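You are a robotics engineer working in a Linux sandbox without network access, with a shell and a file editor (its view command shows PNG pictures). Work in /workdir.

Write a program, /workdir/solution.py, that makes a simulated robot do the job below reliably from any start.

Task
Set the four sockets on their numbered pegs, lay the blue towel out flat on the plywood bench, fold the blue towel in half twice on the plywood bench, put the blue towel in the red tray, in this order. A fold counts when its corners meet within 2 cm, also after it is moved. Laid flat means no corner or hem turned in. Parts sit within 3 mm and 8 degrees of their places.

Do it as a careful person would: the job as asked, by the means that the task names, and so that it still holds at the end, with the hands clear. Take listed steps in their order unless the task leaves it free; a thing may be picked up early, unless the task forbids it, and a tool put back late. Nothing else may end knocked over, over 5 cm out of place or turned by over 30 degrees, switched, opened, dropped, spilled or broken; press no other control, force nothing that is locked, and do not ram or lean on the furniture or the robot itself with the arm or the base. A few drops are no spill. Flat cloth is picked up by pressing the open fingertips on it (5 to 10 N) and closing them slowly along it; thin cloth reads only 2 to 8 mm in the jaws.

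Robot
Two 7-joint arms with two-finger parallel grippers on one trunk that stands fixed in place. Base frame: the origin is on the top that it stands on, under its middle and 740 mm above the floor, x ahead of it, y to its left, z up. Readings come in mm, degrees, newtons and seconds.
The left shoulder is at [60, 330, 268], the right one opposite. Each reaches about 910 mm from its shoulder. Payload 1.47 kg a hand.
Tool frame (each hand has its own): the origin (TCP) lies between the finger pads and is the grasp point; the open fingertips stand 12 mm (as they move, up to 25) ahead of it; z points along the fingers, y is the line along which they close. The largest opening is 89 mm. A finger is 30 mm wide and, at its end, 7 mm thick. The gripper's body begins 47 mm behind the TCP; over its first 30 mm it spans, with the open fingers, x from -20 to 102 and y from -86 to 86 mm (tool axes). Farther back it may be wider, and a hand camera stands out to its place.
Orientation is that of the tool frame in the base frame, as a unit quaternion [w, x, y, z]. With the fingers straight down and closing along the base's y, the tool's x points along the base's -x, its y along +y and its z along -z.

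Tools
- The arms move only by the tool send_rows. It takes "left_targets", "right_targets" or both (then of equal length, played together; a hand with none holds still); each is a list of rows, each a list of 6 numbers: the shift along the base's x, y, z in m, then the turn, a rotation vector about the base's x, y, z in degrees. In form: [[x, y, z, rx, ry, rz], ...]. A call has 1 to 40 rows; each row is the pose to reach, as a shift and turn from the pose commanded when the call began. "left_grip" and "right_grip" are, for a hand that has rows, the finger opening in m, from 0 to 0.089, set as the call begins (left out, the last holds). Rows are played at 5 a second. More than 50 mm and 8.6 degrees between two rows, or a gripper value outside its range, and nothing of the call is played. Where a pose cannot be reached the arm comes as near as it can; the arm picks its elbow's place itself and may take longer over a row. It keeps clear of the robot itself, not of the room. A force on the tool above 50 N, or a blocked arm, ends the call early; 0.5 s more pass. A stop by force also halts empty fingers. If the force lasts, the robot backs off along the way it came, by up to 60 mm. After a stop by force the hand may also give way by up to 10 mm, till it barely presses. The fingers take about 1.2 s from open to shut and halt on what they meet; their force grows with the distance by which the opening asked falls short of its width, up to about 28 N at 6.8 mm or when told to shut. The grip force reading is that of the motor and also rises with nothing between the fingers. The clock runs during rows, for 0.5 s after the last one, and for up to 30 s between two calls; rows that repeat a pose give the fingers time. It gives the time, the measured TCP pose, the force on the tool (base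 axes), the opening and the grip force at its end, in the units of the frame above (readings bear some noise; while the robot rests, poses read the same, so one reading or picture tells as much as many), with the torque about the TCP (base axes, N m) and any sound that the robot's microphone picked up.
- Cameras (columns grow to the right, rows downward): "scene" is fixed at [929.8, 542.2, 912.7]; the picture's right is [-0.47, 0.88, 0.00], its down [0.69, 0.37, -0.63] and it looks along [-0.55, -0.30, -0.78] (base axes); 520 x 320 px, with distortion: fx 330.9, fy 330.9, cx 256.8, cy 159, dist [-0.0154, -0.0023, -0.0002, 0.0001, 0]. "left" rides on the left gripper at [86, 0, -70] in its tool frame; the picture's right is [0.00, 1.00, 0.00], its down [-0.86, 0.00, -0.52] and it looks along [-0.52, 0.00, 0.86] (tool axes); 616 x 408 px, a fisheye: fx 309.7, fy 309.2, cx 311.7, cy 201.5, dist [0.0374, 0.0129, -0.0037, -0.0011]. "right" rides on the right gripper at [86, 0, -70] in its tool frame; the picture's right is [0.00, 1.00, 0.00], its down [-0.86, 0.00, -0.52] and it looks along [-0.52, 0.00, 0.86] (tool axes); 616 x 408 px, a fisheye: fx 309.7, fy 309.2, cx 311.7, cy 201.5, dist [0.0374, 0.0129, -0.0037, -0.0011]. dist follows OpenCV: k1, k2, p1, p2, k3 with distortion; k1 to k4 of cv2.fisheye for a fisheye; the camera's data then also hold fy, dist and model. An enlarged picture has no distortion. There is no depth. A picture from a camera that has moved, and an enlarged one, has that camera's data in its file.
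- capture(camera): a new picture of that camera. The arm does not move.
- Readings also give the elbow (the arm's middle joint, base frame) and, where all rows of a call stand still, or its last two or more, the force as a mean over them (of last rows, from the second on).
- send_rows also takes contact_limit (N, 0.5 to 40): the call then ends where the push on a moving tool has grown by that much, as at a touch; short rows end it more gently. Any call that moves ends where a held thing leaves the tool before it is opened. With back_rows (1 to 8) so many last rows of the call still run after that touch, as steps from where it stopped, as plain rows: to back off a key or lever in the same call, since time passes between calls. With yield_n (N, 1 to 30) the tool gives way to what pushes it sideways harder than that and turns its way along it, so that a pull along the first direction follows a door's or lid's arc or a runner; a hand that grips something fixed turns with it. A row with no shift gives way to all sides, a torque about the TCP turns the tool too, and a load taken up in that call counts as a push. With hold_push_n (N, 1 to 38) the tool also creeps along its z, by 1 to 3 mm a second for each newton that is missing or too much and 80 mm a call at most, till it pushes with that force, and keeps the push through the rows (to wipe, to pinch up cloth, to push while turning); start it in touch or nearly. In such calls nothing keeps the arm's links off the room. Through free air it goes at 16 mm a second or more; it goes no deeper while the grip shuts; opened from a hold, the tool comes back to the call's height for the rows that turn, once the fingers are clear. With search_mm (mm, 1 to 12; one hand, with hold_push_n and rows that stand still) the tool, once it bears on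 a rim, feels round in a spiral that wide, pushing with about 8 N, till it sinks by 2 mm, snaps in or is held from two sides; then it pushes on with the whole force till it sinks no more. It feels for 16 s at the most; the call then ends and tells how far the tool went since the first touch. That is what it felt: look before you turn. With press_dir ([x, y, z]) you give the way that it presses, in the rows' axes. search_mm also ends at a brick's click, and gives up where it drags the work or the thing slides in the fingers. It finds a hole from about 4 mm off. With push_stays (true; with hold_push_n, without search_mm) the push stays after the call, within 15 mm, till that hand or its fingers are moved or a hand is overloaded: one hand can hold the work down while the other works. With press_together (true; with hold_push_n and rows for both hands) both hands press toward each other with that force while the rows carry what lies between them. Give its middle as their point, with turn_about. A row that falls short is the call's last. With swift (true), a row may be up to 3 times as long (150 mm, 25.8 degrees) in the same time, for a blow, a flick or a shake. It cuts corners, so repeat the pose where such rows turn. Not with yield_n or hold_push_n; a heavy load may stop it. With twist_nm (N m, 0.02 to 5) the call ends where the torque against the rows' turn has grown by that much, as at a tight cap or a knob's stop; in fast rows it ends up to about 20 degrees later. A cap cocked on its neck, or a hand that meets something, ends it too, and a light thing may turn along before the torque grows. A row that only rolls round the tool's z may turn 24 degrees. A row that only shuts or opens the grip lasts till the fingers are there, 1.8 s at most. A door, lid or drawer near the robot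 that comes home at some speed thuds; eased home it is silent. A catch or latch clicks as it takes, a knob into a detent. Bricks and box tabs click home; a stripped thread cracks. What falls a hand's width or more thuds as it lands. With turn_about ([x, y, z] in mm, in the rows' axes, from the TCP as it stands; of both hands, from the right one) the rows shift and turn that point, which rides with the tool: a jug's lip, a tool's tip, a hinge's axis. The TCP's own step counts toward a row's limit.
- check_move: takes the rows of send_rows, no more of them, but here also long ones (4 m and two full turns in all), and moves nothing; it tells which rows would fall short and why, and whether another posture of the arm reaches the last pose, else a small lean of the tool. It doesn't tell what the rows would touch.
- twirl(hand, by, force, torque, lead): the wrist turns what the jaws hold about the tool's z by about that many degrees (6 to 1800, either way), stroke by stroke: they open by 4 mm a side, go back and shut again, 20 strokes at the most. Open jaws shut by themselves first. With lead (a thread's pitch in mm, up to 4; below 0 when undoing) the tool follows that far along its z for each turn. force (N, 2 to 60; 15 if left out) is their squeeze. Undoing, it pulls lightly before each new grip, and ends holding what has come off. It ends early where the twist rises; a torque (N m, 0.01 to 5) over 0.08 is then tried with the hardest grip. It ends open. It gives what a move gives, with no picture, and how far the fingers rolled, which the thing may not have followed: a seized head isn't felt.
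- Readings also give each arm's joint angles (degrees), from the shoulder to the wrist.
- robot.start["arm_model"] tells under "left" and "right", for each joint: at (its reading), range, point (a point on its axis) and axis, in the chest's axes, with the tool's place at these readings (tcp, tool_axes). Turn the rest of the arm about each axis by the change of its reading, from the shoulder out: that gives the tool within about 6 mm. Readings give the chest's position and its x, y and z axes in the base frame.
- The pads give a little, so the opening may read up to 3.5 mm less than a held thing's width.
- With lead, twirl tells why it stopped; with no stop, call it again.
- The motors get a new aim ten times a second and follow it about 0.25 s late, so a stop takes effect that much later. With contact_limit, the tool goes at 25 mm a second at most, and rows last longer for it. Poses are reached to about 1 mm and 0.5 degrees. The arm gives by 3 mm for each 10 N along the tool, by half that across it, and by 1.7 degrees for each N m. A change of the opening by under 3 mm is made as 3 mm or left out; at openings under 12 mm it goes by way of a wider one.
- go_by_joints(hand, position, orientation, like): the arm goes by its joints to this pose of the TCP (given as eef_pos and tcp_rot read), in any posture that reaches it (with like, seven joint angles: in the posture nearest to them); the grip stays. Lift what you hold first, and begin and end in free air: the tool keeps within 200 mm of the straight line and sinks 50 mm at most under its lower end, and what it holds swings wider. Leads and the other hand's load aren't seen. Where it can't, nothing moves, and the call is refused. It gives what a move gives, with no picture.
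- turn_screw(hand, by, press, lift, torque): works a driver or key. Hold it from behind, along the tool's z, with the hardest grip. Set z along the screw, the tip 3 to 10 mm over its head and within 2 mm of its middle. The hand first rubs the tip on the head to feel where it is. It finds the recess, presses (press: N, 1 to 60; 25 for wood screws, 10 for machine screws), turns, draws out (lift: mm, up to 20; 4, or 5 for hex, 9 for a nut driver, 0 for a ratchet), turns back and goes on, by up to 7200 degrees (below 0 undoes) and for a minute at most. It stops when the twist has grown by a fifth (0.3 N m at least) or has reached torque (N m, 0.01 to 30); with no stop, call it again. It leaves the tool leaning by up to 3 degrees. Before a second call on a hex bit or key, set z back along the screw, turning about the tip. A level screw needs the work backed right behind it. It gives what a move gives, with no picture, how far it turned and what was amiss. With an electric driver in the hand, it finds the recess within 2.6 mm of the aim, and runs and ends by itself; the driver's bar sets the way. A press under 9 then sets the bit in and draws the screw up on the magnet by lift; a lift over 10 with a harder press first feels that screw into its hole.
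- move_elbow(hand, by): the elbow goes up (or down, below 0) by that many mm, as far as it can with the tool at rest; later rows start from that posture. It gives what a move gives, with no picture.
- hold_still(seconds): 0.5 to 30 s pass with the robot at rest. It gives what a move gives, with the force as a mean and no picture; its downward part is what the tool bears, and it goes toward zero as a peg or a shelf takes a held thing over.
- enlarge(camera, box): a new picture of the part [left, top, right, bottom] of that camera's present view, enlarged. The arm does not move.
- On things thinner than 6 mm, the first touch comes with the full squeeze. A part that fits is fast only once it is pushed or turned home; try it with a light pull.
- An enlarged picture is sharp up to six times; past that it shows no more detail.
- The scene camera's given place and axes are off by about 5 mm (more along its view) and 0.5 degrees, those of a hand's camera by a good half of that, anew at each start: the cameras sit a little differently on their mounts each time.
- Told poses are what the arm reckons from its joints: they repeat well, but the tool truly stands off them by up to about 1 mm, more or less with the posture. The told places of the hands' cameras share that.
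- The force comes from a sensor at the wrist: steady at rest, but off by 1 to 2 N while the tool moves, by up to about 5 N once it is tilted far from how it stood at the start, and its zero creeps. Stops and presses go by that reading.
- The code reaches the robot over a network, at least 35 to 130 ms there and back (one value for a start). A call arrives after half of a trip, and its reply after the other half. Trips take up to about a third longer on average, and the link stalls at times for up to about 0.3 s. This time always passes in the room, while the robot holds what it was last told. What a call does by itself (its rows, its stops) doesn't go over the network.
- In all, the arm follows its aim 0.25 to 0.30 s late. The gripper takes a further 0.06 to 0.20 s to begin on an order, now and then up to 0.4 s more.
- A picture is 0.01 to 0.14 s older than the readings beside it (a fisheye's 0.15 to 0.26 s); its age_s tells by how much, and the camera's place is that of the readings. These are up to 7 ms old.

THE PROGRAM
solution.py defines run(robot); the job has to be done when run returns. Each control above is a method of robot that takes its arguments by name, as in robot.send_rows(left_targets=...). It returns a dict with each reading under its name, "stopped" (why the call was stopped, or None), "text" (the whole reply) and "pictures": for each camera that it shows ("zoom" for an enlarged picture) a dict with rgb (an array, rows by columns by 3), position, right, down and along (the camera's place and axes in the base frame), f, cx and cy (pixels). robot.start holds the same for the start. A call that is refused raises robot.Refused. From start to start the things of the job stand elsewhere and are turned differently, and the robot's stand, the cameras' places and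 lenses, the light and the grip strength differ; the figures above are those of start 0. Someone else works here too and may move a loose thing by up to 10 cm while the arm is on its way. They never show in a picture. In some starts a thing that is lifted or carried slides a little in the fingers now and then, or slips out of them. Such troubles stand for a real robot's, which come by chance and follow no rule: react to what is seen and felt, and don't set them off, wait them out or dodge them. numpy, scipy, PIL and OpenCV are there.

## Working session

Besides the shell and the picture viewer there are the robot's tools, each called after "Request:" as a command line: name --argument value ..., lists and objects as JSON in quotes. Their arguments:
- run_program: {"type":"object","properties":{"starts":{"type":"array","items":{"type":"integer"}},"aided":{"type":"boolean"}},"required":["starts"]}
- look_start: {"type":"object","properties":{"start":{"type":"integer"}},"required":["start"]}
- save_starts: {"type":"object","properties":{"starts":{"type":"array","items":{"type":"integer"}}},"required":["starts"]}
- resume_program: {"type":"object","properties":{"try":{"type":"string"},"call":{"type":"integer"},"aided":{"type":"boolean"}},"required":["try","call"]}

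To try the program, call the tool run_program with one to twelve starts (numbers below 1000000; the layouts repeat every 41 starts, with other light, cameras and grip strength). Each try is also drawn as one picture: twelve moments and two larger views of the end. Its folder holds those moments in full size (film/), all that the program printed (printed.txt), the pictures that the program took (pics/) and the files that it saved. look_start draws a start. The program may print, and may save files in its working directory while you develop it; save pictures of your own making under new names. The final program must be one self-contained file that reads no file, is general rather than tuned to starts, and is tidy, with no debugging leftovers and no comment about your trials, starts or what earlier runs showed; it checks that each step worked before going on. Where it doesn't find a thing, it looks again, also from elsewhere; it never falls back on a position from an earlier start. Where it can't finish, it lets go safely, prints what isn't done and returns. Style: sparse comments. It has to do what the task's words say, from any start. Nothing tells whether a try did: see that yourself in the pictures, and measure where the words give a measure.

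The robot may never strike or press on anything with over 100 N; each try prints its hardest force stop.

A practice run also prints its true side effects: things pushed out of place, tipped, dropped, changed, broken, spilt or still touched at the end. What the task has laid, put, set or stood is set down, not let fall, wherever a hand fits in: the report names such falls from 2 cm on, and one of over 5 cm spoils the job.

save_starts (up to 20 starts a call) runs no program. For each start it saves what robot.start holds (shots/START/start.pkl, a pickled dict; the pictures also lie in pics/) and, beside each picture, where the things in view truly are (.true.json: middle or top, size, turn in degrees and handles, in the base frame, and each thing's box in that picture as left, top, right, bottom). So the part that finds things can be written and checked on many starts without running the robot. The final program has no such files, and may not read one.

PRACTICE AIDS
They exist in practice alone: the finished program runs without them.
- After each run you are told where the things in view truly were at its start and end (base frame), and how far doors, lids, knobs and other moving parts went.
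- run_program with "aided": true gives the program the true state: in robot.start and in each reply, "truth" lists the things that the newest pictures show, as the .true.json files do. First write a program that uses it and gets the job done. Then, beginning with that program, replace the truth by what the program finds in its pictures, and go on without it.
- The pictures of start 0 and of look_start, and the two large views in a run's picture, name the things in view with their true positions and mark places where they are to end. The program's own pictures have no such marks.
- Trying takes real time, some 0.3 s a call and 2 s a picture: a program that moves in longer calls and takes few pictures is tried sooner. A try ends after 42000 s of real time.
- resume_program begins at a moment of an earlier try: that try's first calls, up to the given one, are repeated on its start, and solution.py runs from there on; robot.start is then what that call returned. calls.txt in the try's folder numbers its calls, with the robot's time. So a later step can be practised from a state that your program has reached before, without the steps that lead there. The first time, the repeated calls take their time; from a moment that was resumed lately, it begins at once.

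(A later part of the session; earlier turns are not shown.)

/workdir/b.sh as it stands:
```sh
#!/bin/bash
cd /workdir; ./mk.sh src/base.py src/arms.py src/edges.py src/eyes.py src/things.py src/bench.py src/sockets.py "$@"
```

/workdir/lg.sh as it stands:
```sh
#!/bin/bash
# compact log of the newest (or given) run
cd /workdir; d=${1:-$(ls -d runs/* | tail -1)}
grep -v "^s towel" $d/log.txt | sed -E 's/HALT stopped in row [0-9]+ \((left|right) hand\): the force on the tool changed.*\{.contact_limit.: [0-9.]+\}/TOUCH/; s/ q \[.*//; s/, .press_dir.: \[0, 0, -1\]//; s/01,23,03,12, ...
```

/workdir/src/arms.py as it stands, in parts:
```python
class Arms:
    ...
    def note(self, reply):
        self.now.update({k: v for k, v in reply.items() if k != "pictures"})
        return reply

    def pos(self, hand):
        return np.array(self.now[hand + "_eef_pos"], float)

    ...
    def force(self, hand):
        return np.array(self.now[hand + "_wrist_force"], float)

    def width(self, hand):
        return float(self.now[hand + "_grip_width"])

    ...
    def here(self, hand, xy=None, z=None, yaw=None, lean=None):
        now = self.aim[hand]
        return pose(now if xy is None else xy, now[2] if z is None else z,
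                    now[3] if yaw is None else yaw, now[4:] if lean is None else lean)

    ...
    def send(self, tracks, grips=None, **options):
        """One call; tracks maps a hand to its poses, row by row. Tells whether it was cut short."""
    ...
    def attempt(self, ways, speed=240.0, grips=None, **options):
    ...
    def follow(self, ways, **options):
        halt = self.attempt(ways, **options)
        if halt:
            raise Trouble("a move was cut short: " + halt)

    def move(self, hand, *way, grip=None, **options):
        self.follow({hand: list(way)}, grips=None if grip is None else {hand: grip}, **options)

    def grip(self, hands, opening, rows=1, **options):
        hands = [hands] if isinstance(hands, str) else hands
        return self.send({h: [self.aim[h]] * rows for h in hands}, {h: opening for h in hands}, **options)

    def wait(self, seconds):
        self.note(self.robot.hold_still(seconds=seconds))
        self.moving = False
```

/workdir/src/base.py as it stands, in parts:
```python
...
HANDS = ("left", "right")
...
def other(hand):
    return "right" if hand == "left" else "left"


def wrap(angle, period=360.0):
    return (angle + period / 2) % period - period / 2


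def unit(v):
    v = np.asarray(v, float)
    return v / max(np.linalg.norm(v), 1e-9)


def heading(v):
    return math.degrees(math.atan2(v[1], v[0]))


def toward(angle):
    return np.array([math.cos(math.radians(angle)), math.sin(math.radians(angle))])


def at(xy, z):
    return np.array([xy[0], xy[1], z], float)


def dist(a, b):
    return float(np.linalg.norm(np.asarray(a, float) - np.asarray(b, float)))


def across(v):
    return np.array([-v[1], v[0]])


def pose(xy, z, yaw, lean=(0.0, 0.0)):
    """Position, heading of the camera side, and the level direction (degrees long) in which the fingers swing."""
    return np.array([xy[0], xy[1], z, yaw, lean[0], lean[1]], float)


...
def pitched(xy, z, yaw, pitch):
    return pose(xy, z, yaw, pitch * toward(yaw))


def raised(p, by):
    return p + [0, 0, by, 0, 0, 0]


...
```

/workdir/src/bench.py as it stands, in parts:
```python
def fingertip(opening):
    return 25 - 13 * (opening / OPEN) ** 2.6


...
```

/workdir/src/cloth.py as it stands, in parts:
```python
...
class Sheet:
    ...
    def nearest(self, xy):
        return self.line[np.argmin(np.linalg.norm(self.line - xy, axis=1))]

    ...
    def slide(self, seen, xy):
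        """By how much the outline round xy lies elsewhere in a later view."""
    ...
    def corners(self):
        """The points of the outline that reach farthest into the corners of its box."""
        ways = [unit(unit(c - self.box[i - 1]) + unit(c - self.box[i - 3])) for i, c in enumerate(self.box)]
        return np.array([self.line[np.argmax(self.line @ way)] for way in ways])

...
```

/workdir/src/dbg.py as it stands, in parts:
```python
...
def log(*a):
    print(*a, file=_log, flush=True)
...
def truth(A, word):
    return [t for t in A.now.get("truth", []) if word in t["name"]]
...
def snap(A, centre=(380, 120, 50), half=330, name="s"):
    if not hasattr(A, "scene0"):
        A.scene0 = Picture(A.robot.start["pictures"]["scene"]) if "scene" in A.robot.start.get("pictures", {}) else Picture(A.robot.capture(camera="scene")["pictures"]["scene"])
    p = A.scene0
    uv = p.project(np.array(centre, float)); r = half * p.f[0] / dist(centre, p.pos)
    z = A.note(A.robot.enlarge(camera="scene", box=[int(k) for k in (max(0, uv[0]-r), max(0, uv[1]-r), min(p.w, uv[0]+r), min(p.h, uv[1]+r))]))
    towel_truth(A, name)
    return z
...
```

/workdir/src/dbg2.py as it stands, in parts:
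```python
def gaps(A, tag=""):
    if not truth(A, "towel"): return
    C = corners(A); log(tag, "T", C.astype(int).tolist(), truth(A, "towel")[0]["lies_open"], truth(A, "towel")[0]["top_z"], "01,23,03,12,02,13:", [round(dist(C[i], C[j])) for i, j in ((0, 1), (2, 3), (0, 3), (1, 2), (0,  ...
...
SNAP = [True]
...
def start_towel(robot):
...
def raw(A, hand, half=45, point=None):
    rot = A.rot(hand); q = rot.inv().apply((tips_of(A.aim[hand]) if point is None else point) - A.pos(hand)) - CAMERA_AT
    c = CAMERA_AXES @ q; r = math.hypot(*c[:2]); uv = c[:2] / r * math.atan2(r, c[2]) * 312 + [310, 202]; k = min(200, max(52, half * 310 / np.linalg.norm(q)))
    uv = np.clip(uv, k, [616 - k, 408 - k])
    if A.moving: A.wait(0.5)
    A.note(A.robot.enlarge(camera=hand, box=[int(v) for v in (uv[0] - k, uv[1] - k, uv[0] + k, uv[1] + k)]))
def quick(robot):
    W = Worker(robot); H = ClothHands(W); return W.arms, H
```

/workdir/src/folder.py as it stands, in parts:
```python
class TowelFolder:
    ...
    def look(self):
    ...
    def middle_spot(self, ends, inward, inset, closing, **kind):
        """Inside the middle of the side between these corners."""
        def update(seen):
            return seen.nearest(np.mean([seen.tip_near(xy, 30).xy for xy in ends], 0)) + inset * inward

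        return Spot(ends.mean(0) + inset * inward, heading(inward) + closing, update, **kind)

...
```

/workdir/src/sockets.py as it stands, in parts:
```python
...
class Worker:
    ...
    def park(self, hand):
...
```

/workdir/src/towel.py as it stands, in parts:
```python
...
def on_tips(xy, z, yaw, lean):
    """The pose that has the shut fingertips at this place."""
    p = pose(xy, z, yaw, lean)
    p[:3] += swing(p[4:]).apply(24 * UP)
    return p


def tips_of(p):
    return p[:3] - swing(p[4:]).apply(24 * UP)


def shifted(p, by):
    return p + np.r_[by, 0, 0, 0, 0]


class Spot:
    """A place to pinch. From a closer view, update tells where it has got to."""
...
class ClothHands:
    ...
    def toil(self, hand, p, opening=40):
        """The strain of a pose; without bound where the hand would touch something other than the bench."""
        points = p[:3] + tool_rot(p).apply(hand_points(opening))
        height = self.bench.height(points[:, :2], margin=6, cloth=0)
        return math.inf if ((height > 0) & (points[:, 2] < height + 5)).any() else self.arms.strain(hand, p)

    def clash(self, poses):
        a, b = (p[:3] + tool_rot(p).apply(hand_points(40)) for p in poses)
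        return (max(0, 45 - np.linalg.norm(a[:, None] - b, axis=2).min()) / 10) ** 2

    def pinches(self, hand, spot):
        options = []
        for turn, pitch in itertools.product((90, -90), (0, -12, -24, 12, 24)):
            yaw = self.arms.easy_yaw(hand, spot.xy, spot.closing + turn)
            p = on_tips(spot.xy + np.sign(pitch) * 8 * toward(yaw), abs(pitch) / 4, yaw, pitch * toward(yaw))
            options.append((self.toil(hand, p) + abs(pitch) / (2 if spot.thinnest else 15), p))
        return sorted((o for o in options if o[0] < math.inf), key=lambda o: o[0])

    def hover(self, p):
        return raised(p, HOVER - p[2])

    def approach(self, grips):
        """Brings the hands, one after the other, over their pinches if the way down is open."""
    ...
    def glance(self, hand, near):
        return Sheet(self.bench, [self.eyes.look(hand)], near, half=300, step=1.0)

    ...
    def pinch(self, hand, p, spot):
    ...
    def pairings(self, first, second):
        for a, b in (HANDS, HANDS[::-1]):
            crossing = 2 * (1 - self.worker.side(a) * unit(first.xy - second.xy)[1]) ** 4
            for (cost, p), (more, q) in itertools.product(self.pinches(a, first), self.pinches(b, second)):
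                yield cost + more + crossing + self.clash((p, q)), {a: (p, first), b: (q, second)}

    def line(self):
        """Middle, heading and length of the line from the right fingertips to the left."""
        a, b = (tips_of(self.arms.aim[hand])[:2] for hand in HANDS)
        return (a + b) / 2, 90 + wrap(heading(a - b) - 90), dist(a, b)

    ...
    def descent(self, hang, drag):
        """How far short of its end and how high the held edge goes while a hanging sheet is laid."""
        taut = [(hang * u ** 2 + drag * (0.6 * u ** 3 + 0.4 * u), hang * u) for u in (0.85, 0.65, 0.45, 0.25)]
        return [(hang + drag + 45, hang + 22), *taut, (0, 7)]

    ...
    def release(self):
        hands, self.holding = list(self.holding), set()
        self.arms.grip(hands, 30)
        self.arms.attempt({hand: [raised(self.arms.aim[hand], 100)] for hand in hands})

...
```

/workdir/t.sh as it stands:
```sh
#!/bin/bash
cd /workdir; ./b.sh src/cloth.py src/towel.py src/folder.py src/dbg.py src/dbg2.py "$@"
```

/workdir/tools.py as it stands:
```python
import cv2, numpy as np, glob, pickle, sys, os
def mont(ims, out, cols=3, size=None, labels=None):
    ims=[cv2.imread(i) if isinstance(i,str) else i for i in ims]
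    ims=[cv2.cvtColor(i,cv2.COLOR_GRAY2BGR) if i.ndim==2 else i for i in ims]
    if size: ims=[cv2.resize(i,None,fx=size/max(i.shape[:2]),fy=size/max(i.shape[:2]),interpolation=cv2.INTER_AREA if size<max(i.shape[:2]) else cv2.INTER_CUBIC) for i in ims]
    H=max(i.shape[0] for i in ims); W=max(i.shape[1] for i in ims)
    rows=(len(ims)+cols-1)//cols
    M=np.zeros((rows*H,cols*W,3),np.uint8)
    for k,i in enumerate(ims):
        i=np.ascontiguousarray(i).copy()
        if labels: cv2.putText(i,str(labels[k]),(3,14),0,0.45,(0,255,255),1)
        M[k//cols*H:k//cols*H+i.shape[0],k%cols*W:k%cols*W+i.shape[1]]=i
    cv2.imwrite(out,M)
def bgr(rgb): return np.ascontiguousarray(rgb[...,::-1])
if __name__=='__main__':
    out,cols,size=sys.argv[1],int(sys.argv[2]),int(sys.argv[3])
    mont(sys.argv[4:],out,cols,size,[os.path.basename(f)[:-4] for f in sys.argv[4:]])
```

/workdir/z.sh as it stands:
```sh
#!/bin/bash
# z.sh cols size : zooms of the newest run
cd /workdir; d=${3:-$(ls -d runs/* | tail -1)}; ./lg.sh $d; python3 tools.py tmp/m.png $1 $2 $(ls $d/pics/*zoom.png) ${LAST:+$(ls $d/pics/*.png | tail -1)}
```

View /workdir/tmp/m.png

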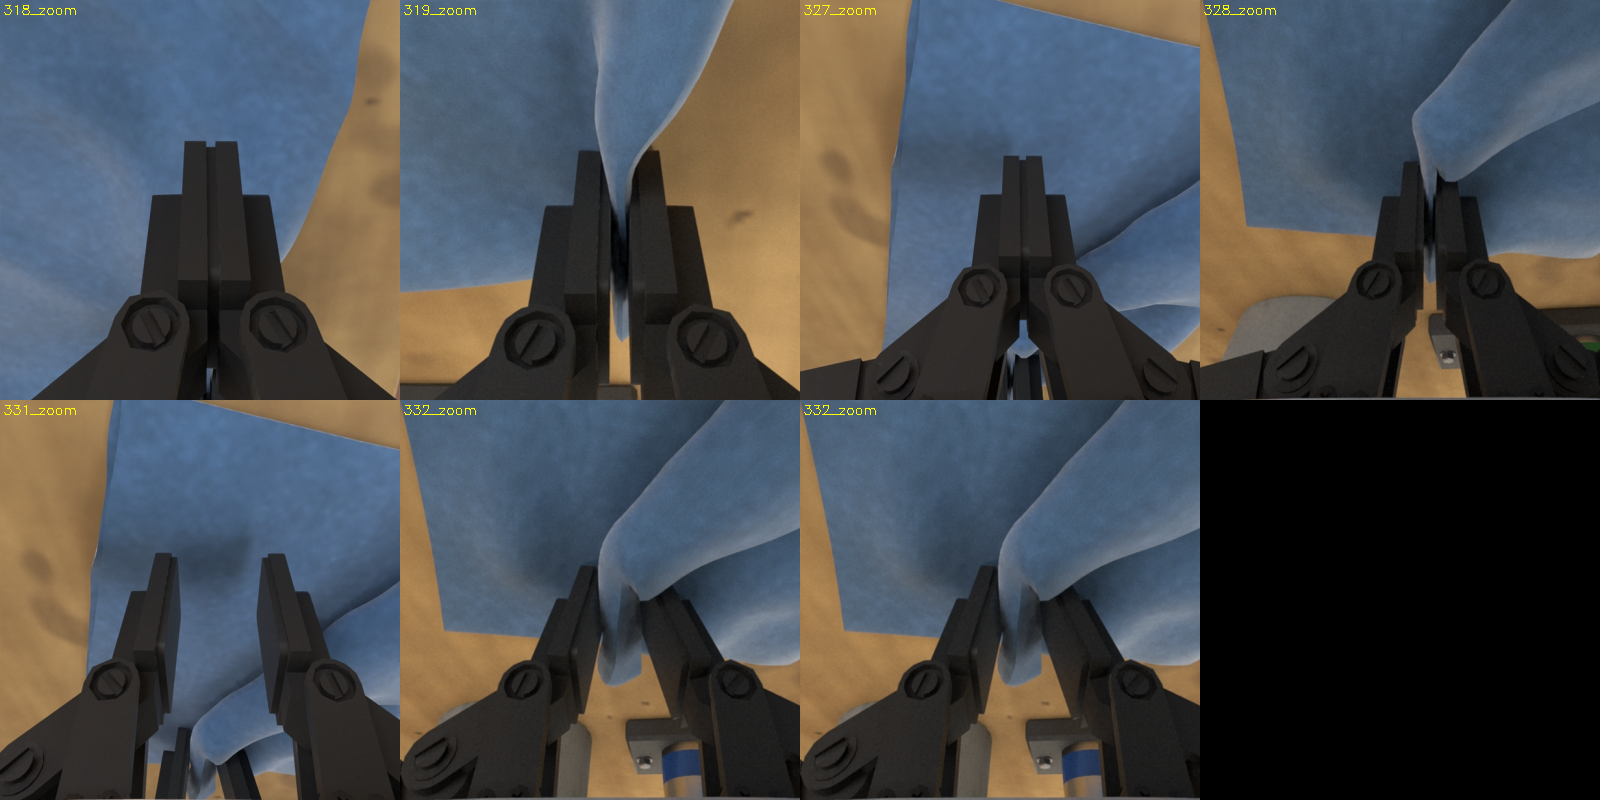

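```bash
cd /workdir && G="touch|press|'left'|reclosed" TAIL=30 ./lg.sh | cut -c1-150; sed -n 1,12p exp/prim.py | head -5; grep -h -E "touch|press" runs/058*/log.txt | head
```

```text
 {'left': 89.0, 'right': 89.0} l t 397.6 [329.4 521.3 399.9] [-90. 10. 7.] F [ 0.7 -0.3 -0.1] w 88.8 0.0
 {'left': 89.0, 'right': 89.0} r t 397.6 [ 329.5 -520.4 399.7] [90. 10. -7.] F [-0.6 0.2 -1. ] w 88.8 0.1
 {'left': 89.0, 'right': 89.0} l t 401.8 [478.9 220.4 360.2] [ 0. 12. -3.] F [ 0.7 -0.2 -0.2] w 88.8 0.0
 {'left': 89.0, 'right': 89.0} r t 401.8 [ 480.3 -220.1 360.1] [ 0. 12. 3.] F [-0.2 0.1 -1.1] w 88.8 0.1
 {'left': 89.0, 'right': 89.0} l t 405.9 [329. 260.9 400.2] [90. 12. -3.] F [ 0.8 -0.1 -0.3] w 88.8 0.1
 {'left': 89.0, 'right': 89.0} r t 405.9 [ 329.8 -260.6 400.4] [-90. 12. 3.] F [-0.3 0.1 -1. ] w 88.8 0.1
 {'left': 89.0} l t 414.5 [231.8 6.6 400.3] [-0. 16. -0.] F [ 0.9 -0.1 -0.3] w 88.8 0.1
 impossible {'right': '[ 324. -148. 24. 39.8 0. 0. ]', 'left': '[414.8 -69.3 24. 39.8 0. 0. ]'} row 6: the arm would meet the other arm; short by 182.
 {'left': 55} l t 418.1 [414.3 -68.3 149.9] [40. 0. 0.] F [ 0.9 -0.3 -0.2] w 54.8 0.2
 touch r [ 319.8 -151.9 23.4] F [-1. -0.2 0.1] M [ 5. -15. -1.] w 54.8
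 touch l [420. -71.5 52.8] F [ 1.1 -0.3 -0.3] M [ 4. 16. -1.] w 54.8
 press r [ 320.3 -154.8 22.3] F [-2.3 -2.4 7. ] M [ 2. -6. -4.] w 56.7
 press l [420.4 -71.7 51.7] F [1. 0. 0.9] M [ 0. 16. -1.] w 54.8
 {'right': np.float64(46.4), 'left': np.float64(46.4)} r t 432.3 [ 319.3 -152.6 24.7] [40. -2. 2.] F [-1.5 -6.8 11.3] w 48.1 3.9
 {'right': np.float64(46.4), 'left': np.float64(46.4)} l t 432.3 [418.4 -67.7 53.6] [40. -2. 1.] F [1.9 0.9 2.4] w 45.9 0.0
 {'right': np.float64(37.8), 'left': np.float64(37.8)} r t 433.7 [ 317.5 -149.7 25.9] [40. -2. 2.] F [ 0.8 -7.7 11. ] w 35.9 5.3
 {'right': np.float64(37.8), 'left': np.float64(37.8)} l t 433.7 [415.4 -64.7 55.5] [40. -2. 1.] F [2.6 1.7 3.6] w 38.1 0.1
 {'right': np.float64(29.200000000000003), 'left': np.float64(29.200000000000003)} r t 435.0 [ 314.4 -146. 26.5] [40. -2. 2.] F [ 0.7 -5.5 10.1] w 29.
 {'right': np.float64(29.200000000000003), 'left': np.float64(29.200000000000003)} l t 435.0 [412.4 -60.9 55.9] [40. -2. 1.] F [3.2 1.3 3.8] w 28.9 0.
 {'right': np.float64(20.6), 'left': np.float64(20.6)} r t 436.4 [ 310.8 -141.8 26.7] [40. -2. 2.] F [ 0.1 -4.7 9.7] w 20.5 2.5
 {'right': np.float64(20.6), 'left': np.float64(20.6)} l t 436.4 [409.9 -57.7 56.1] [40. -2. 1.] F [2.8 1.8 3.1] w 20.8 0.1
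 {'right': np.float64(12.0), 'left': np.float64(12.0)} r t 437.8 [ 308.1 -138.7 26.6] [40. -2. 2.] F [ 0.3 -3.7 10.2] w 11.9 4.1
 {'right': np.float64(12.0), 'left': np.float64(12.0)} l t 437.8 [406.9 -54.5 56.3] [40. -2. 1.] F [3. 1.8 3. ] w 11.9 0.0
 {'right': 0, 'left': 0} r t 439.1 [ 305.3 -135.8 26.8] [40. -2. 2.] F [-1.5 -4. 9.4] w 6.8 11.7
 {'right': 0, 'left': 0} l t 439.1 [404.8 -52. 56. ] [40. -2. 1.] F [4.1 1.8 2.2] w 0.0 22.6
reclosed [4.1]
 {'left': 28, 'right': 28} l t 453.1 [264. 114.4 37.4] [40. -0. 0.] F [ 3.3 7.8 13.7] w 28.1 0.1
 {'left': 28, 'right': 28} r t 453.1 [158.2 30.8 26.3] [40. -0. 0.] F [-3.2 -8.3 -0.9] w 29.2 0.2
L, R = HANDS
def pinch(A, h, xy, cdir, opening=40, yaw=None, push=7, z0=130):
    if yaw is None: yaw = A.easy_yaw(h, xy, cdir + 90, 180)
    z = max(A.pos(h)[2], z0)
    A.move(h, A.here(h, z=z), pose(xy, z0, yaw), pose(xy, 45, yaw), grip=opening)
    touch r [131.9  41.4  23.5] F [-0.8  0.4 -0.3] M [  4. -10.   0.] w 54.8
    touch l [283.6 169.8  23.4] F [ 1.3 -0.5  0.8] M [ 4. 16. -1.] w 54.8
    press r [131.3  42.   23.2] F [-1.2 -0.4  2.5] M [ 5. -3.  2.] w 55.1
    press l [283.7 169.7  23.2] F [ 0.2 -0.2  5.3] M [12. 30.  0.] w 55.1
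```

```bash
cd /workdir && cat > exp/e37.py <<'E'
def mom(A, h, tag): log("   ", tag, h[0], A.pos(h), "F", A.force(h), "M", np.array(A.now[h + "_moment"]) * 100, "w", A.width(h))
def scoop3(A, h, p, n, O):
    A.move(h, raised(p, 14)); A.attempt({h: [raised(p, -5)]}, contact_limit=4); mom(A, h, "touch")
    p = raised(A.aim[h], -PRESS); A.move(h, p)
    for o in (*np.linspace(O, 12, 6)[1:], 0):
        A.send({h: [raised(shifted(p, (O - max(o, 6)) / 2 * n), fingertip(o) - fingertip(O))]}, {h: o})
    log("RES width", A.width(h))
    for k in range(2):
        if A.width(h) > 5.8: A.grip(h, 20); A.grip(h, 0); log("RES reclosed", A.width(h))
def run(robot):
    F = start_towel(robot); A = F.arms; H = F.hands; SNAP[0] = False
    s = F.look(); T0 = corners(A)[:, :2]
    sides = s.corners().reshape(2, 2, 2)
    if dist(sides[0].mean(0), T0.mean(0)) < 100: sides = sides[::-1]
    d = unit((sides[1] - sides[0]).mean(0)); O = BITE + MARGIN
    m = across(d) * SENSE
    a = F.middle_spot(sides[0], d, 14, 90, layers=2)
    b = F.middle_spot(sides[1], -d, BITE - O / 2, 0, layers=4, thinnest=1); b.opening = O
    opts = sorted(((c, g) for c, g in H.pairings(a, b)), key=lambda o: o[0])
    for _, g in opts:
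        if H.approach(g): break
    for h, (p, sp) in g.items():
        xy = sp.update(H.glance(h, p))
        if sp is b:
            log("RES off middle", (xy - T0.mean(0)) @ m, [round((t - xy) @ d + O / 2) for t in T0])
            p = shifted(p, xy - sp.xy - OFF * m) + np.r_[0, 0, 0, 0, -TILT * d]; A.move(h, H.hover(p)); scoop3(A, h, p, -d, O); H.holding.add(h); hb = h
        else:
            p = shifted(p, xy - sp.xy); A.move(h, H.hover(p)); H.pinch(h, p, sp); log("RES crease width", A.width(h))
    for h in HANDS: raw(A, h)
    span = H.line()[2]; mid, ang, _ = H.line(); ang = 90 + wrap(heading(d) - 90, 180)
    start = {h: A.aim[h].copy() for h in HANDS}; T = {h: tips_of(start[h])[:2] for h in HANDS}
    def st(t, z): return {h: [on_tips(T[h] + t * m, z, start[h][3], start[h][4:])] for h in HANDS}
    hang = 134; END = 100
    A.follow(st(0, hang + 30), speed=100); gaps(A, "RES hang"); snap(A, (*mid, 90), 160)
    for back, z in H.descent(hang, DRAG)[1:]:
        A.follow(st(END - back, max(z, 11)), speed=100)
    gaps(A, "RES laid")
    for h in HANDS: raw(A, h, 70)
    H.release()
    for h in HANDS: raw(A, h, 90, at(tips_of(A.aim[h])[:2] - 60 * m, 0))
    F.near = mid; F.creases = [m, m]; F.look()
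E
cat > tmp/v.py <<'E'
BITE, MARGIN, TILT, PRESS = 42, 13, 3, 2
SENSE, OFF, DRAG = 1, 15, 40
E
python3 - <<'E'
s=open('/workdir/src/towel.py').read()
s=s.replace("""        return (max(0, 45 - np.linalg.norm(a[:, None] - b, axis=2).min()) / 10) ** 2""","""        gap = spatial.distance.cdist(a, b).min()
        return math.inf if gap < 25 else (max(0, 45 - gap) / 10) ** 2""")
open('/workdir/src/towel.py','w').write(s)
E
./t.sh tmp/v.py exp/e37.py
```

```text
(no output)
```

Request:
resume_program --try "051_start0" --call 235 --aided true

```text
start 0: the program crashed; ended at 432 s after 29 calls; force stops 0; side effects: shop towel is still touched; picture: runs/060_start0/film.png
truly, at the start (base frame, mm): thirteen millimetre socket middle [221.0, 5.0, 19.0], turned 171.0 degrees; seventeen millimetre socket middle [188.0, -43.0, 19.0], turned -121.0 degrees; nineteen millimetre socket middle [294.0, -32.0, 19.0], turned 137.0 degrees; twenty-four millimetre socket middle [128.0, 136.0, 19.0], turned -59.0 degrees; blue towel middle [443.0, 139.0, 16.0], its own corners [[408.0, 83.0, 1.0], [549.0, 162.0, 1.0], [514.0, 208.0, 23.0], [303.0, 75.0, 1.0]], 28% lying open; plywood bench top [318.0, 247.0, 0.0], turned 45.0 degrees; red tray top [542.0, 450.0, 4.0], turned 56.0 degrees; red tray middle [542.0, 450.0, 15.0], turned 56.0 degrees
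truly, at the end (base frame, mm): thirteen millimetre socket middle [188.0, -191.0, 31.0], turned 135.0 degrees; seventeen millimetre socket middle [152.0, -154.0, 31.0], turned -135.0 degrees; nineteen millimetre socket middle [114.0, -117.0, 31.0], turned 136.0 degrees; twenty-four millimetre socket middle [78.0, -81.0, 31.0], turned 47.0 degrees; blue towel middle [294.0, 3.0, 3.0], its own corners [[466.0, -45.0, 1.0], [468.0, -44.0, 3.0], [283.0, 183.0, 4.0], [276.0, 181.0, 1.0]], 48% lying open; plywood bench top [318.0, 247.0, 0.0], turned 45.0 degrees; red tray top [542.0, 450.0, 4.0], turned 56.0 degrees; red tray middle [542.0, 450.0, 15.0], turned 56.0 degrees
Traceback (most recent call last):
  File "solution.py", line 2106, in run
    xy = sp.update(H.glance(h, p))
  File "solution.py", line 1870, in update
    return seen.nearest(np.mean([seen.tip_near(xy, 30).xy for xy in ends], 0)) + inset * inward
                                 ~~~~~~~~~~~~~^^^^^^^^
  File "solution.py", line 1350, in tip_near
    raise Trouble("the towel does not lie as expected")
<run_path>.Trouble: the towel does not lie as expected
```

```bash
cd /workdir && G="RES|touch|LOOK|^ ?T " TAIL=50 LAST=1 ./z.sh 4 400
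```

```text
[415.4 #7] LOOK Sheet(area 50.0 box 300x226 hid 0 ([ 308. -180.] a86 f4) ([471. -33.] a98 f6) ([291. 184.] a91 f4) ([116. 48.] a85 f4)) misfit [92, 6, 52]
 T [[472, -38, 1], [474, -36, 3], [290, 187, 4], [282, 185, 1]] 0.5 13.0 [3, 9, 293, 289, 289, 293]
RES crease width 3.5ls: cannot access 'runs/060_start0/pics/*zoom.png': No such file or directory
```

View /workdir/tmp/m.png

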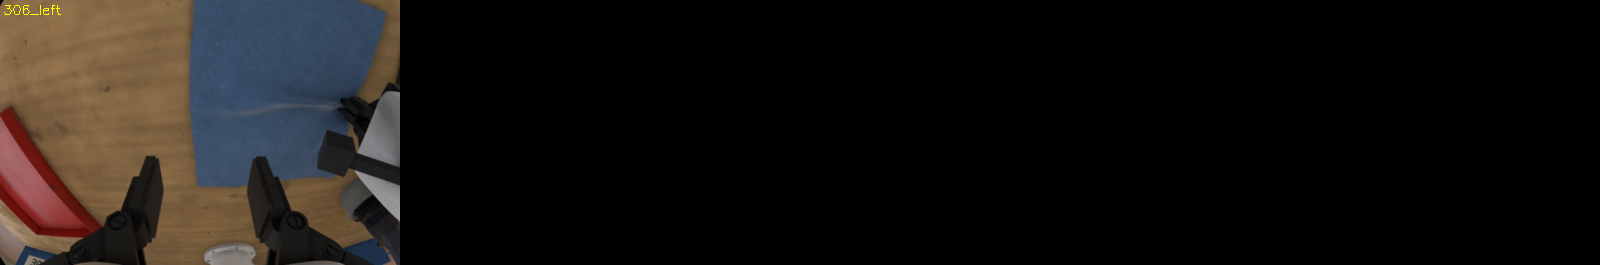

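```bash
cd /workdir && python3 - <<'E'
s=open('exp/e37.py').read()
s=s.replace("    opts = sorted(","""    def upd(seen):
        ok = [c for c in sides[1] if min([99] + [dist(c, x) for x in seen.hidden]) > 40]
        sh = [s.slide(seen, c) for c in ok]; log("RES slide", sh)
        return seen.nearest(sides[1].mean(0) + np.mean(sh, 0)) - (BITE - O / 2) * d
    b.update = upd
    opts = sorted(""").replace("for h, (p, sp) in g.items():\n        xy","for h, (p, sp) in sorted(g.items(), key=lambda kv: kv[1][1] is a):\n        xy")
open('exp/e37.py','w').write(s)
E
./t.sh tmp/v.py exp/e37.py
```

```text
(no output)
```

Request:
resume_program --try "051_start0" --call 235 --aided true

```text
start 0: the program ran to its end; ended at 468 s after 63 calls; force stops 0; side effects: none; picture: runs/061_start0/film.png
truly, at the start (base frame, mm): thirteen millimetre socket middle [221.0, 5.0, 19.0], turned 171.0 degrees; seventeen millimetre socket middle [188.0, -43.0, 19.0], turned -121.0 degrees; nineteen millimetre socket middle [294.0, -32.0, 19.0], turned 137.0 degrees; twenty-four millimetre socket middle [128.0, 136.0, 19.0], turned -59.0 degrees; blue towel middle [443.0, 139.0, 16.0], its own corners [[408.0, 83.0, 1.0], [549.0, 162.0, 1.0], [514.0, 208.0, 23.0], [303.0, 75.0, 1.0]], 28% lying open; plywood bench top [318.0, 247.0, 0.0], turned 45.0 degrees; red tray top [542.0, 450.0, 4.0], turned 56.0 degrees; red tray middle [542.0, 450.0, 15.0], turned 56.0 degrees
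truly, at the end (base frame, mm): thirteen millimetre socket middle [188.0, -191.0, 31.0], turned 135.0 degrees; seventeen millimetre socket middle [152.0, -154.0, 31.0], turned -135.0 degrees; nineteen millimetre socket middle [114.0, -117.0, 31.0], turned 136.0 degrees; twenty-four millimetre socket middle [78.0, -81.0, 31.0], turned 47.0 degrees; blue towel middle [258.0, 42.0, 9.0], its own corners [[399.0, 40.0, 1.0], [398.0, 39.0, 3.0], [330.0, 116.0, 1.0], [361.0, 93.0, 3.0]], 28% lying open; plywood bench top [318.0, 247.0, 0.0], turned 45.0 degrees; red tray top [542.0, 450.0, 4.0], turned 56.0 degrees
```

```bash
cd /workdir && G="RES|touch|LOOK|^ ?T " TAIL=50 LAST=1 ./z.sh 4 400
```

```text
[415.2 #7] LOOK Sheet(area 50.0 box 300x227 hid 0 ([ 308. -180.] a86 f4) ([472. -34.] a98 f5) ([290. 184.] a88 f5) ([115. 46.] a85 f3)) misfit [91, 5, 54]
 T [[472, -38, 1], [474, -36, 3], [290, 187, 4], [282, 185, 1]] 0.5 13.0 [3, 9, 293, 289, 289, 293]
RES slide [array([-0.9, -1. ])]
RES off middle -1.5367089412383732 [39, 41, 42, 35]
 touch l [379.8 55.5 23.1] F [ 0.2 -0.7 1.4] M [ 8. 15. 0.] w 54.8
RES width 4.1
RES crease width 3.5
RES hang T [[421, 35, 88], [422, 32, 92], [365, 101, 74], [360, 92, 60]] 0.16 184.0 [5, 17, 88, 91, 88, 92]
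RES laid T [[399, 40, 1], [397, 39, 3], [330, 116, 1], [360, 93, 5]] 0.27 31.0 [3, 38, 66, 102, 103, 65]
[468.1 #10] LOOK Sheet(area 27.9 box 231x185 hid 0 ([224. -98.] a90 f3) ([395. 40.] a98 f3) ([272. 173.] a88 f4) ([141. 8.] a113 f9)) misfit [148, 66, 22]
 T [[399, 40, 1], [398, 39, 3], [330, 116, 1], [361, 93, 3]] 0.28 36.0 [2, 39, 65, 103, 103, 65]
```

View /workdir/tmp/m.png

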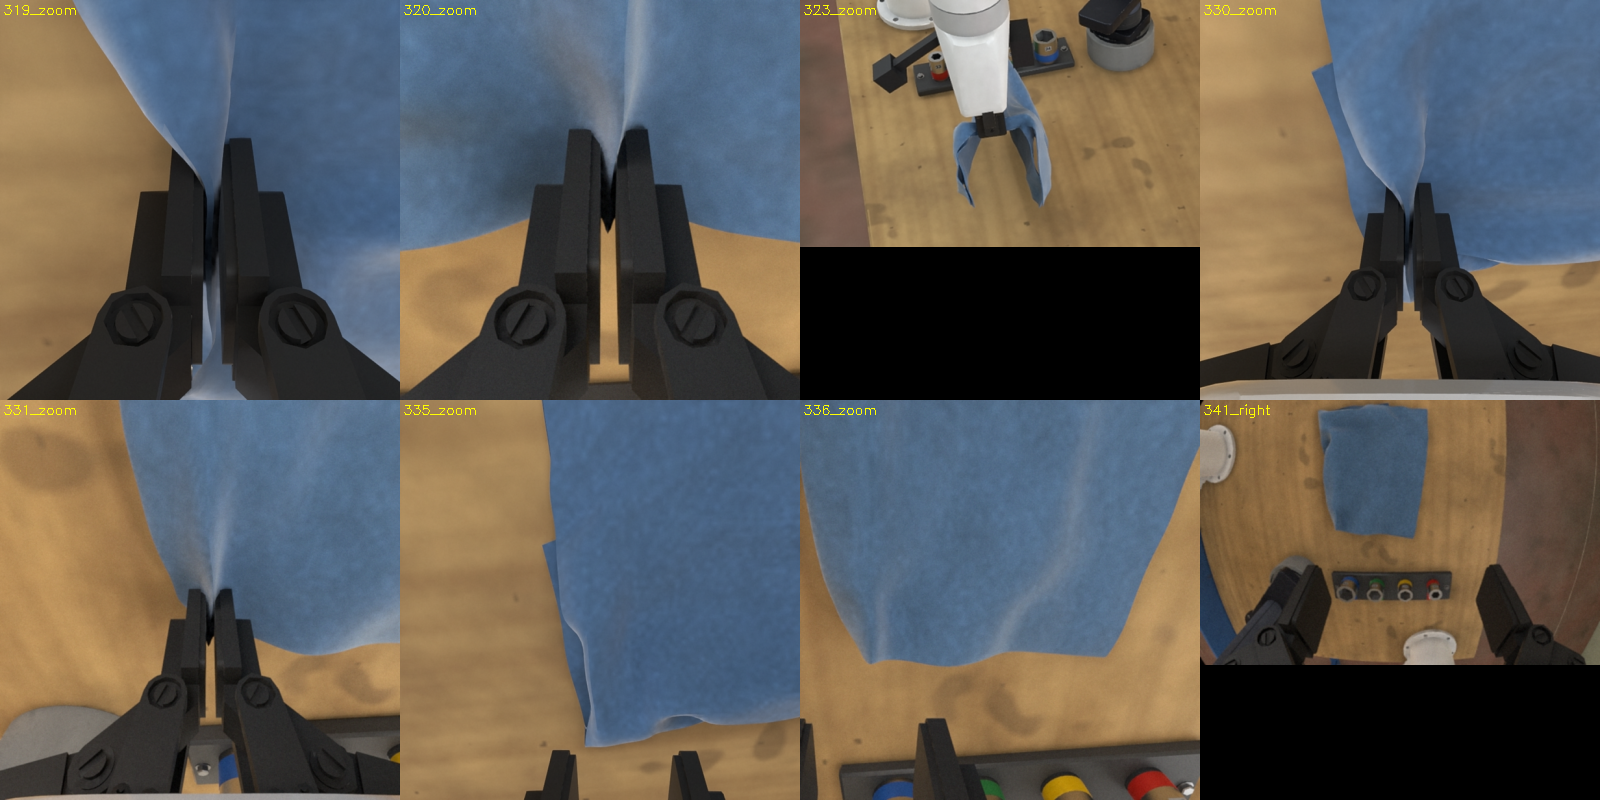

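```bash
cd /workdir && cat > exp/e38.py <<'E'
def mom(A, h, tag): log("   ", tag, h[0], A.pos(h), "F", A.force(h), "M", np.array(A.now[h + "_moment"]) * 100, "w", A.width(h))
def scoop3(A, h, p, n, O):
    A.move(h, raised(p, 14)); A.attempt({h: [raised(p, -5)]}, contact_limit=4); mom(A, h, "touch")
    p = raised(A.aim[h], -PRESS); A.move(h, p)
    for o in (*np.linspace(O, 12, 6)[1:], 0):
        A.send({h: [raised(shifted(p, (O - max(o, 6)) / 2 * n), fingertip(o) - fingertip(O))]}, {h: o})
    log("RES width", A.width(h))
    for k in range(2):
        if A.width(h) > 5.8: A.grip(h, 20); A.grip(h, 0); log("RES reclosed", A.width(h))
def rel(A, tag, o, n, e):
    if truth(A, "towel"): log("RES", tag, [np.r_[(c[:2] - o) @ n, (c[:2] - o) @ e, c[2]].round().astype(int).tolist() for c in corners(A)], "max", round(spatial.distance.pdist(corners(A)).max()))
def run(robot):
    F = start_towel(robot); A = F.arms; H = F.hands; SNAP[0] = False
    s = F.look(); C = s.corners(); T0 = corners(A)[:, :2]
    O = BITE + MARGIN; opts = []
    if dist(C[:2].mean(0), T0.mean(0)) > 100: C = C[::-1]       # 0, 1: open side
    for i, j, i2, j2 in ((0, 3, 1, 2), (1, 2, 0, 3)):
        n = unit(C[i2] + C[j2] - C[i] - C[j]); e = across(n); e *= np.sign(e @ (C[j] - C[i]))
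        edge = s.nearest(C[i] + SIDE * e); far = s.nearest(edge + 292 * n)
        sp = Spot(edge + (BITE - O / 2) * n, heading(n), lambda seen, edge=edge, n=n: seen.nearest(edge) + (BITE - O / 2) * n, layers=4, thinnest=1); sp.opening = O
        sp.info = n, e, (far - edge) @ n, C[i2]
        for h in HANDS:
            for cost, p in H.pinches(h, sp):
                if abs(p[4:]).sum() < 1: opts.append((cost + H.toil(h, shifted(p, 255 * n)) + toward(p[3]) @ e * -2 + END * i, h, p, sp))
    for cost, h, p, sp in sorted(opts, key=lambda o: o[0]):
        F.worker.park(other(h))
        if H.approach({h: (p, sp)}): break
    n, e, span, o = sp.info; o = min(T0, key=lambda t: dist(t, o))
    p = shifted(p, sp.update(H.glance(h, p)) - sp.xy) + np.r_[0, 0, 0, 0, TILT * n]; A.move(h, H.hover(p)); scoop3(A, h, p, n, O)
    start = A.aim[h].copy(); T = tips_of(start)[:2]; raw(A, h, 120)
    D = (span - 2 * BITE + EXTRA) * n
    def st(u, z, lean, more=0): return on_tips(T + u * D + more * n, z, start[3], -lean * n)
    A.move(h, st(0.08, 35, 0), st(0.26, 72, 0), st(0.5, 85, LEAN / 2), speed=110); raw(A, h, 150); rel(A, "top", o, n, e)
    A.move(h, st(0.74, 70, LEAN), st(0.92, 35, LEAN), st(1, ZEND + LEAN / 5, LEAN), speed=110); raw(A, h, 150); rel(A, "down", o, n, e)
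    A.grip(h, GAP); raw(A, h, 150); rel(A, "open", o, n, e)
    A.move(h, st(1, ZS + LEAN / 5, LEAN, GAP / 2 + BITE - 12), speed=50); raw(A, h, 150); rel(A, "swept", o, n, e)
    if PAT:
        A.move(h, st(1, ZS, 0, GAP / 2 + BITE - 12), speed=50); A.attempt({h: [raised(A.aim[h], -14)]}, contact_limit=6)
    A.move(h, raised(A.aim[h], 80), speed=100); raw(A, h, 150, at(tips_of(A.aim[h]), 0)); rel(A, "end", o, n, e)
    F.creases = [n, n]; F.look()
E
cat > tmp/v.py <<'E'
BITE, MARGIN, SIDE, TILT, PRESS, END = 42, 13, 100, 3, 2, 0
EXTRA, LEAN, ZEND, GAP, ZS, PAT = 6, 0, 9, 28, 8, 1
E
./t.sh tmp/v.py exp/e38.py
```

```text
(no output)
```

Request:
resume_program --try "051_start0" --call 235 --aided true

```text
start 0: the program ran to its end; ended at 460 s after 56 calls; force stops 0; side effects: none; picture: runs/062_start0/film.png
truly, at the start (base frame, mm): thirteen millimetre socket middle [221.0, 5.0, 19.0], turned 171.0 degrees; seventeen millimetre socket middle [188.0, -43.0, 19.0], turned -121.0 degrees; nineteen millimetre socket middle [294.0, -32.0, 19.0], turned 137.0 degrees; twenty-four millimetre socket middle [128.0, 136.0, 19.0], turned -59.0 degrees; blue towel middle [443.0, 139.0, 16.0], its own corners [[408.0, 83.0, 1.0], [549.0, 162.0, 1.0], [514.0, 208.0, 23.0], [303.0, 75.0, 1.0]], 28% lying open; plywood bench top [318.0, 247.0, 0.0], turned 45.0 degrees; red tray top [542.0, 450.0, 4.0], turned 56.0 degrees; red tray middle [542.0, 450.0, 15.0], turned 56.0 degrees
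truly, at the end (base frame, mm): thirteen millimetre socket middle [188.0, -191.0, 31.0], turned 135.0 degrees; seventeen millimetre socket middle [152.0, -154.0, 31.0], turned -135.0 degrees; nineteen millimetre socket middle [114.0, -117.0, 31.0], turned 136.0 degrees; twenty-four millimetre socket middle [78.0, -81.0, 31.0], turned 47.0 degrees; blue towel middle [344.0, -53.0, 4.0], its own corners [[474.0, -40.0, 1.0], [477.0, -39.0, 4.0], [469.0, -34.0, 13.0], [458.0, -30.0, 18.0]], 26% lying open; plywood bench top [318.0, 247.0, 0.0], turned 45.0 degrees; red tray top [542.0, 450.0, 4.0], turned 56.0 degrees
```

```bash
cd /workdir && G="RES|touch|LOOK" TAIL=50 LAST=1 ./z.sh 4 400
```

```text
[415.6 #7] LOOK Sheet(area 50.0 box 300x227 hid 0 ([ 308. -180.] a86 f4) ([471. -33.] a97 f5) ([292. 184.] a90 f5) ([116. 47.] a86 f3)) misfit [91, 5, 53]
 touch l [218.1 115. 23.4] F [ 1. -0.9 1.3] M [ 5. 16. -1.] w 54.8
RES width 5.9
RES reclosed 5.7
RES top [[0, 3, 1], [0, 0, 3], [-174, 21, 58], [-164, 25, 52]] max 184
RES down [[2, 2, 1], [3, 0, 3], [-60, 4, 21], [-72, 16, 13]] max 77
RES open [[2, 2, 1], [4, 0, 3], [-6, 3, 17], [-22, 11, 26]] max 36
RES swept [[2, 2, 1], [4, 0, 4], [-5, 2, 14], [-15, 8, 19]] max 26
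RES end [[3, 3, 1], [4, 0, 4], [-5, 3, 13], [-15, 8, 18]] max 25
[460.0 #9] LOOK Sheet(area 25.6 box 232x150 hid 0 ([472. -40.] a95 f3) ([383. 70.] a90 f3) ([210. -75.] a90 f4) ([ 305. -186.] a87 f5)) misfit [137, 54, 4]
```

View /workdir/tmp/m.png

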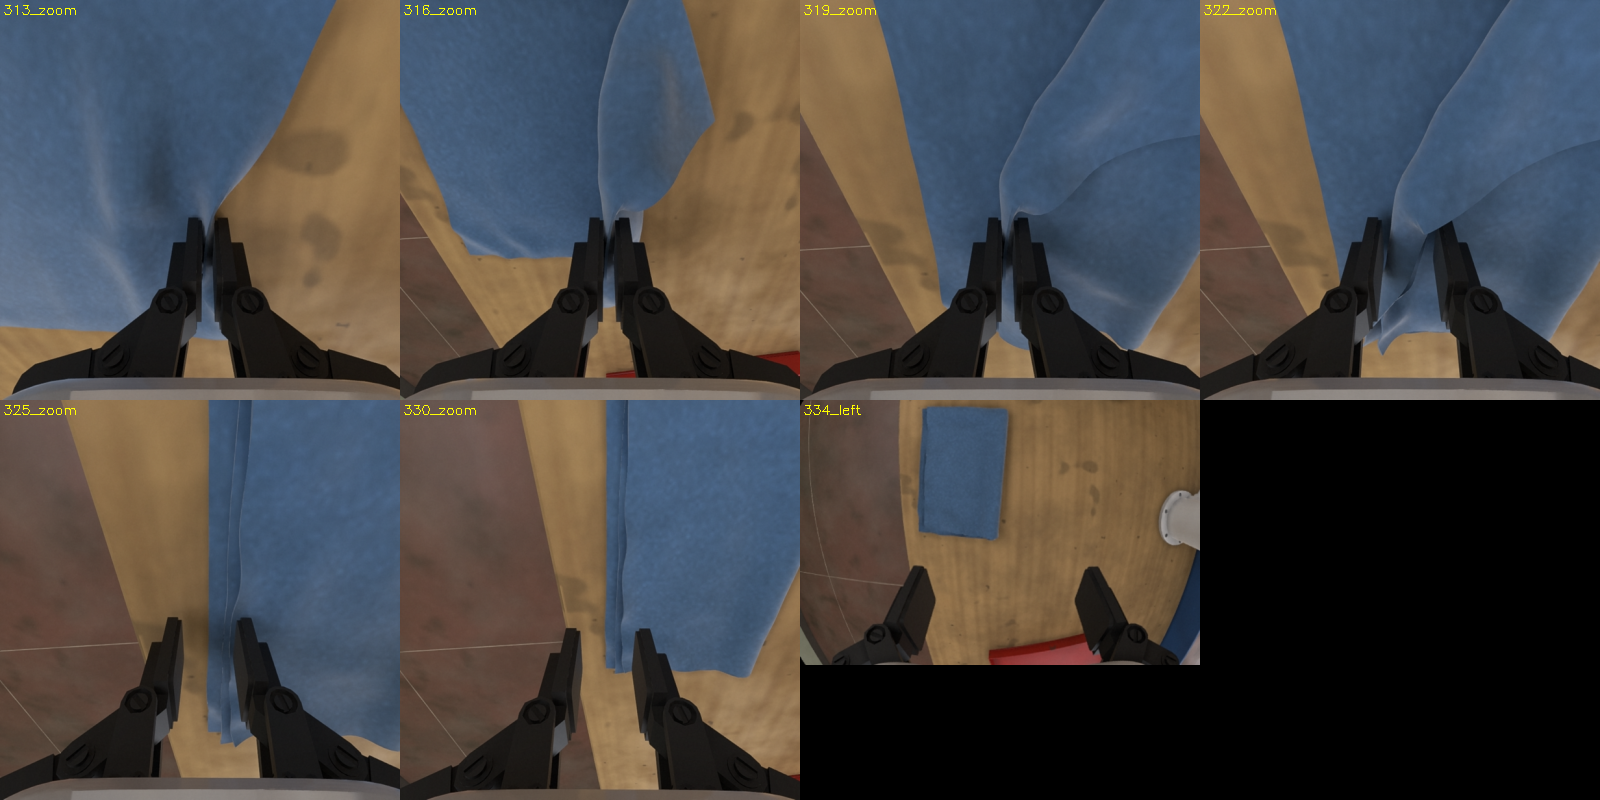

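```bash
cd /workdir && tail -3 runs/062_start0/calls.txt; cat > exp/e39.py <<'E'
def rel(A, tag, o, n, e):
    if truth(A, "towel"): log("RES", tag, [np.r_[(c[:2] - o) @ n, (c[:2] - o) @ e, c[2]].round().astype(int).tolist() for c in corners(A)], "max", round(spatial.distance.pdist(corners(A)).max()), "top", truth(A, "towel")[0]["top_z"])
def run(robot):
    A, H = quick(robot); h = "left"
    A.note(robot.capture(camera="scene")); C = corners(A); o = C[0, :2]; n = toward(-51); e = toward(-141)
    def see(tag):
        A.move(h, pitched(o + 10 * e - 12 * n - 10 * toward(39), 70, 39, -28)); raw(A, h, 55, at(o + 20 * e - 10 * n, 8)); rel(A, tag, o, n, e)
    def press(xy, secs, yaw=39):
        p = on_tips(xy, 0, yaw, (0, 0)); A.move(h, raised(p, 45), raised(p, 22)); A.attempt({h: [raised(p, -5)]}, contact_limit=7)
        if secs: A.wait(secs)
        A.move(h, raised(p, 45))
    A.move(h, A.here(h, z=150), pose(o, 150, 39), grip=0)
    see("start")
    press(o + 18 * e - 14 * n, 0); see("short")
    press(o + 18 * e - 14 * n, 8); see("long")
    press(o + 100 * e - 12 * n, 8); see("long mid")
    press(o + 18 * e - 135 * n, 2); see("crease")
    press(o + 18 * e - 14 * n, 2); see("again")
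    A.wait(20); see("waited")
E
./t.sh exp/e39.py
```

```text
289 459.0 s send_rows
290 460.0 s hold_still
291 460.1 s capture
```

Request:
resume_program --try "062_start0" --call 291 --aided true

```text
start 0: the program ran to its end; ended at 551 s after 44 calls; force stops 0; side effects: none; picture: runs/063_start0/film.png
truly, at the start (base frame, mm): thirteen millimetre socket middle [221.0, 5.0, 19.0], turned 171.0 degrees; seventeen millimetre socket middle [188.0, -43.0, 19.0], turned -121.0 degrees; nineteen millimetre socket middle [294.0, -32.0, 19.0], turned 137.0 degrees; twenty-four millimetre socket middle [128.0, 136.0, 19.0], turned -59.0 degrees; blue towel middle [443.0, 139.0, 16.0], its own corners [[408.0, 83.0, 1.0], [549.0, 162.0, 1.0], [514.0, 208.0, 23.0], [303.0, 75.0, 1.0]], 28% lying open; plywood bench top [318.0, 247.0, 0.0], turned 45.0 degrees; red tray top [542.0, 450.0, 4.0], turned 56.0 degrees; red tray middle [542.0, 450.0, 15.0], turned 56.0 degrees
truly, at the end (base frame, mm): thirteen millimetre socket middle [188.0, -191.0, 31.0], turned 135.0 degrees; seventeen millimetre socket middle [152.0, -154.0, 31.0], turned -135.0 degrees; nineteen millimetre socket middle [114.0, -117.0, 31.0], turned 136.0 degrees; twenty-four millimetre socket middle [78.0, -81.0, 31.0], turned 47.0 degrees; blue towel middle [346.0, -54.0, 4.0], its own corners [[476.0, -40.0, 1.0], [480.0, -40.0, 4.0], [472.0, -35.0, 10.0], [462.0, -30.0, 15.0]], 26% lying open; plywood bench top [318.0, 247.0, 0.0], turned 45.0 degrees; red tray top [542.0, 450.0, 4.0], turned 56.0 degrees
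```

```bash
cd /workdir && G="RES|TOUCH" TAIL=50 ./z.sh 4 400
```

```text
RES start [[0, 0, 1], [1, -3, 4], [-8, 0, 13], [-18, 6, 18]] max 25 top 18.0
 TOUCH l t 472.8 [452.4 -40.1 28.7] [39. 0. 0.] F [ 1.1 -0.5 1.9] w 0.0 17.5
RES short [[1, -1, 1], [3, -3, 4], [-6, -1, 10], [-16, 5, 15]] max 23 top 18.0
 TOUCH l t 479.9 [451.2 -41.6 28.7] [39. 0. 0.] F [ 1.4 -0.6 2.3] w 0.0 17.8
RES long [[1, -1, 1], [3, -3, 4], [-6, -1, 10], [-16, 5, 15]] max 23 top 18.0
 TOUCH l t 495.4 [388.6 -93.8 28.8] [39. -0. -0.] F [ 1.1 -0.6 1.8] w 0.0 17.8
RES long mid [[4, 0, 1], [5, -2, 4], [-4, 0, 10], [-13, 5, 15]] max 23 top 18.0
 TOUCH l t 511.8 [376. 53.7 29.1] [39. 0. 0.] F [ 0.6 -0.4 2.3] w 0.0 17.3
RES crease [[0, -1, 1], [2, -5, 4], [-7, -2, 10], [-17, 4, 16]] max 25 top 18.0
 TOUCH l t 522.0 [450.6 -39.9 28.7] [39. 0. -0.] F [ 1.4 -0.7 2.2] w 0.0 17.3
RES again [[1, -2, 1], [4, -5, 4], [-5, -2, 10], [-15, 3, 15]] max 23 top 18.0
RES waited [[1, -2, 1], [4, -5, 4], [-5, -2, 10], [-15, 3, 15]] max 23 top 18.0
```

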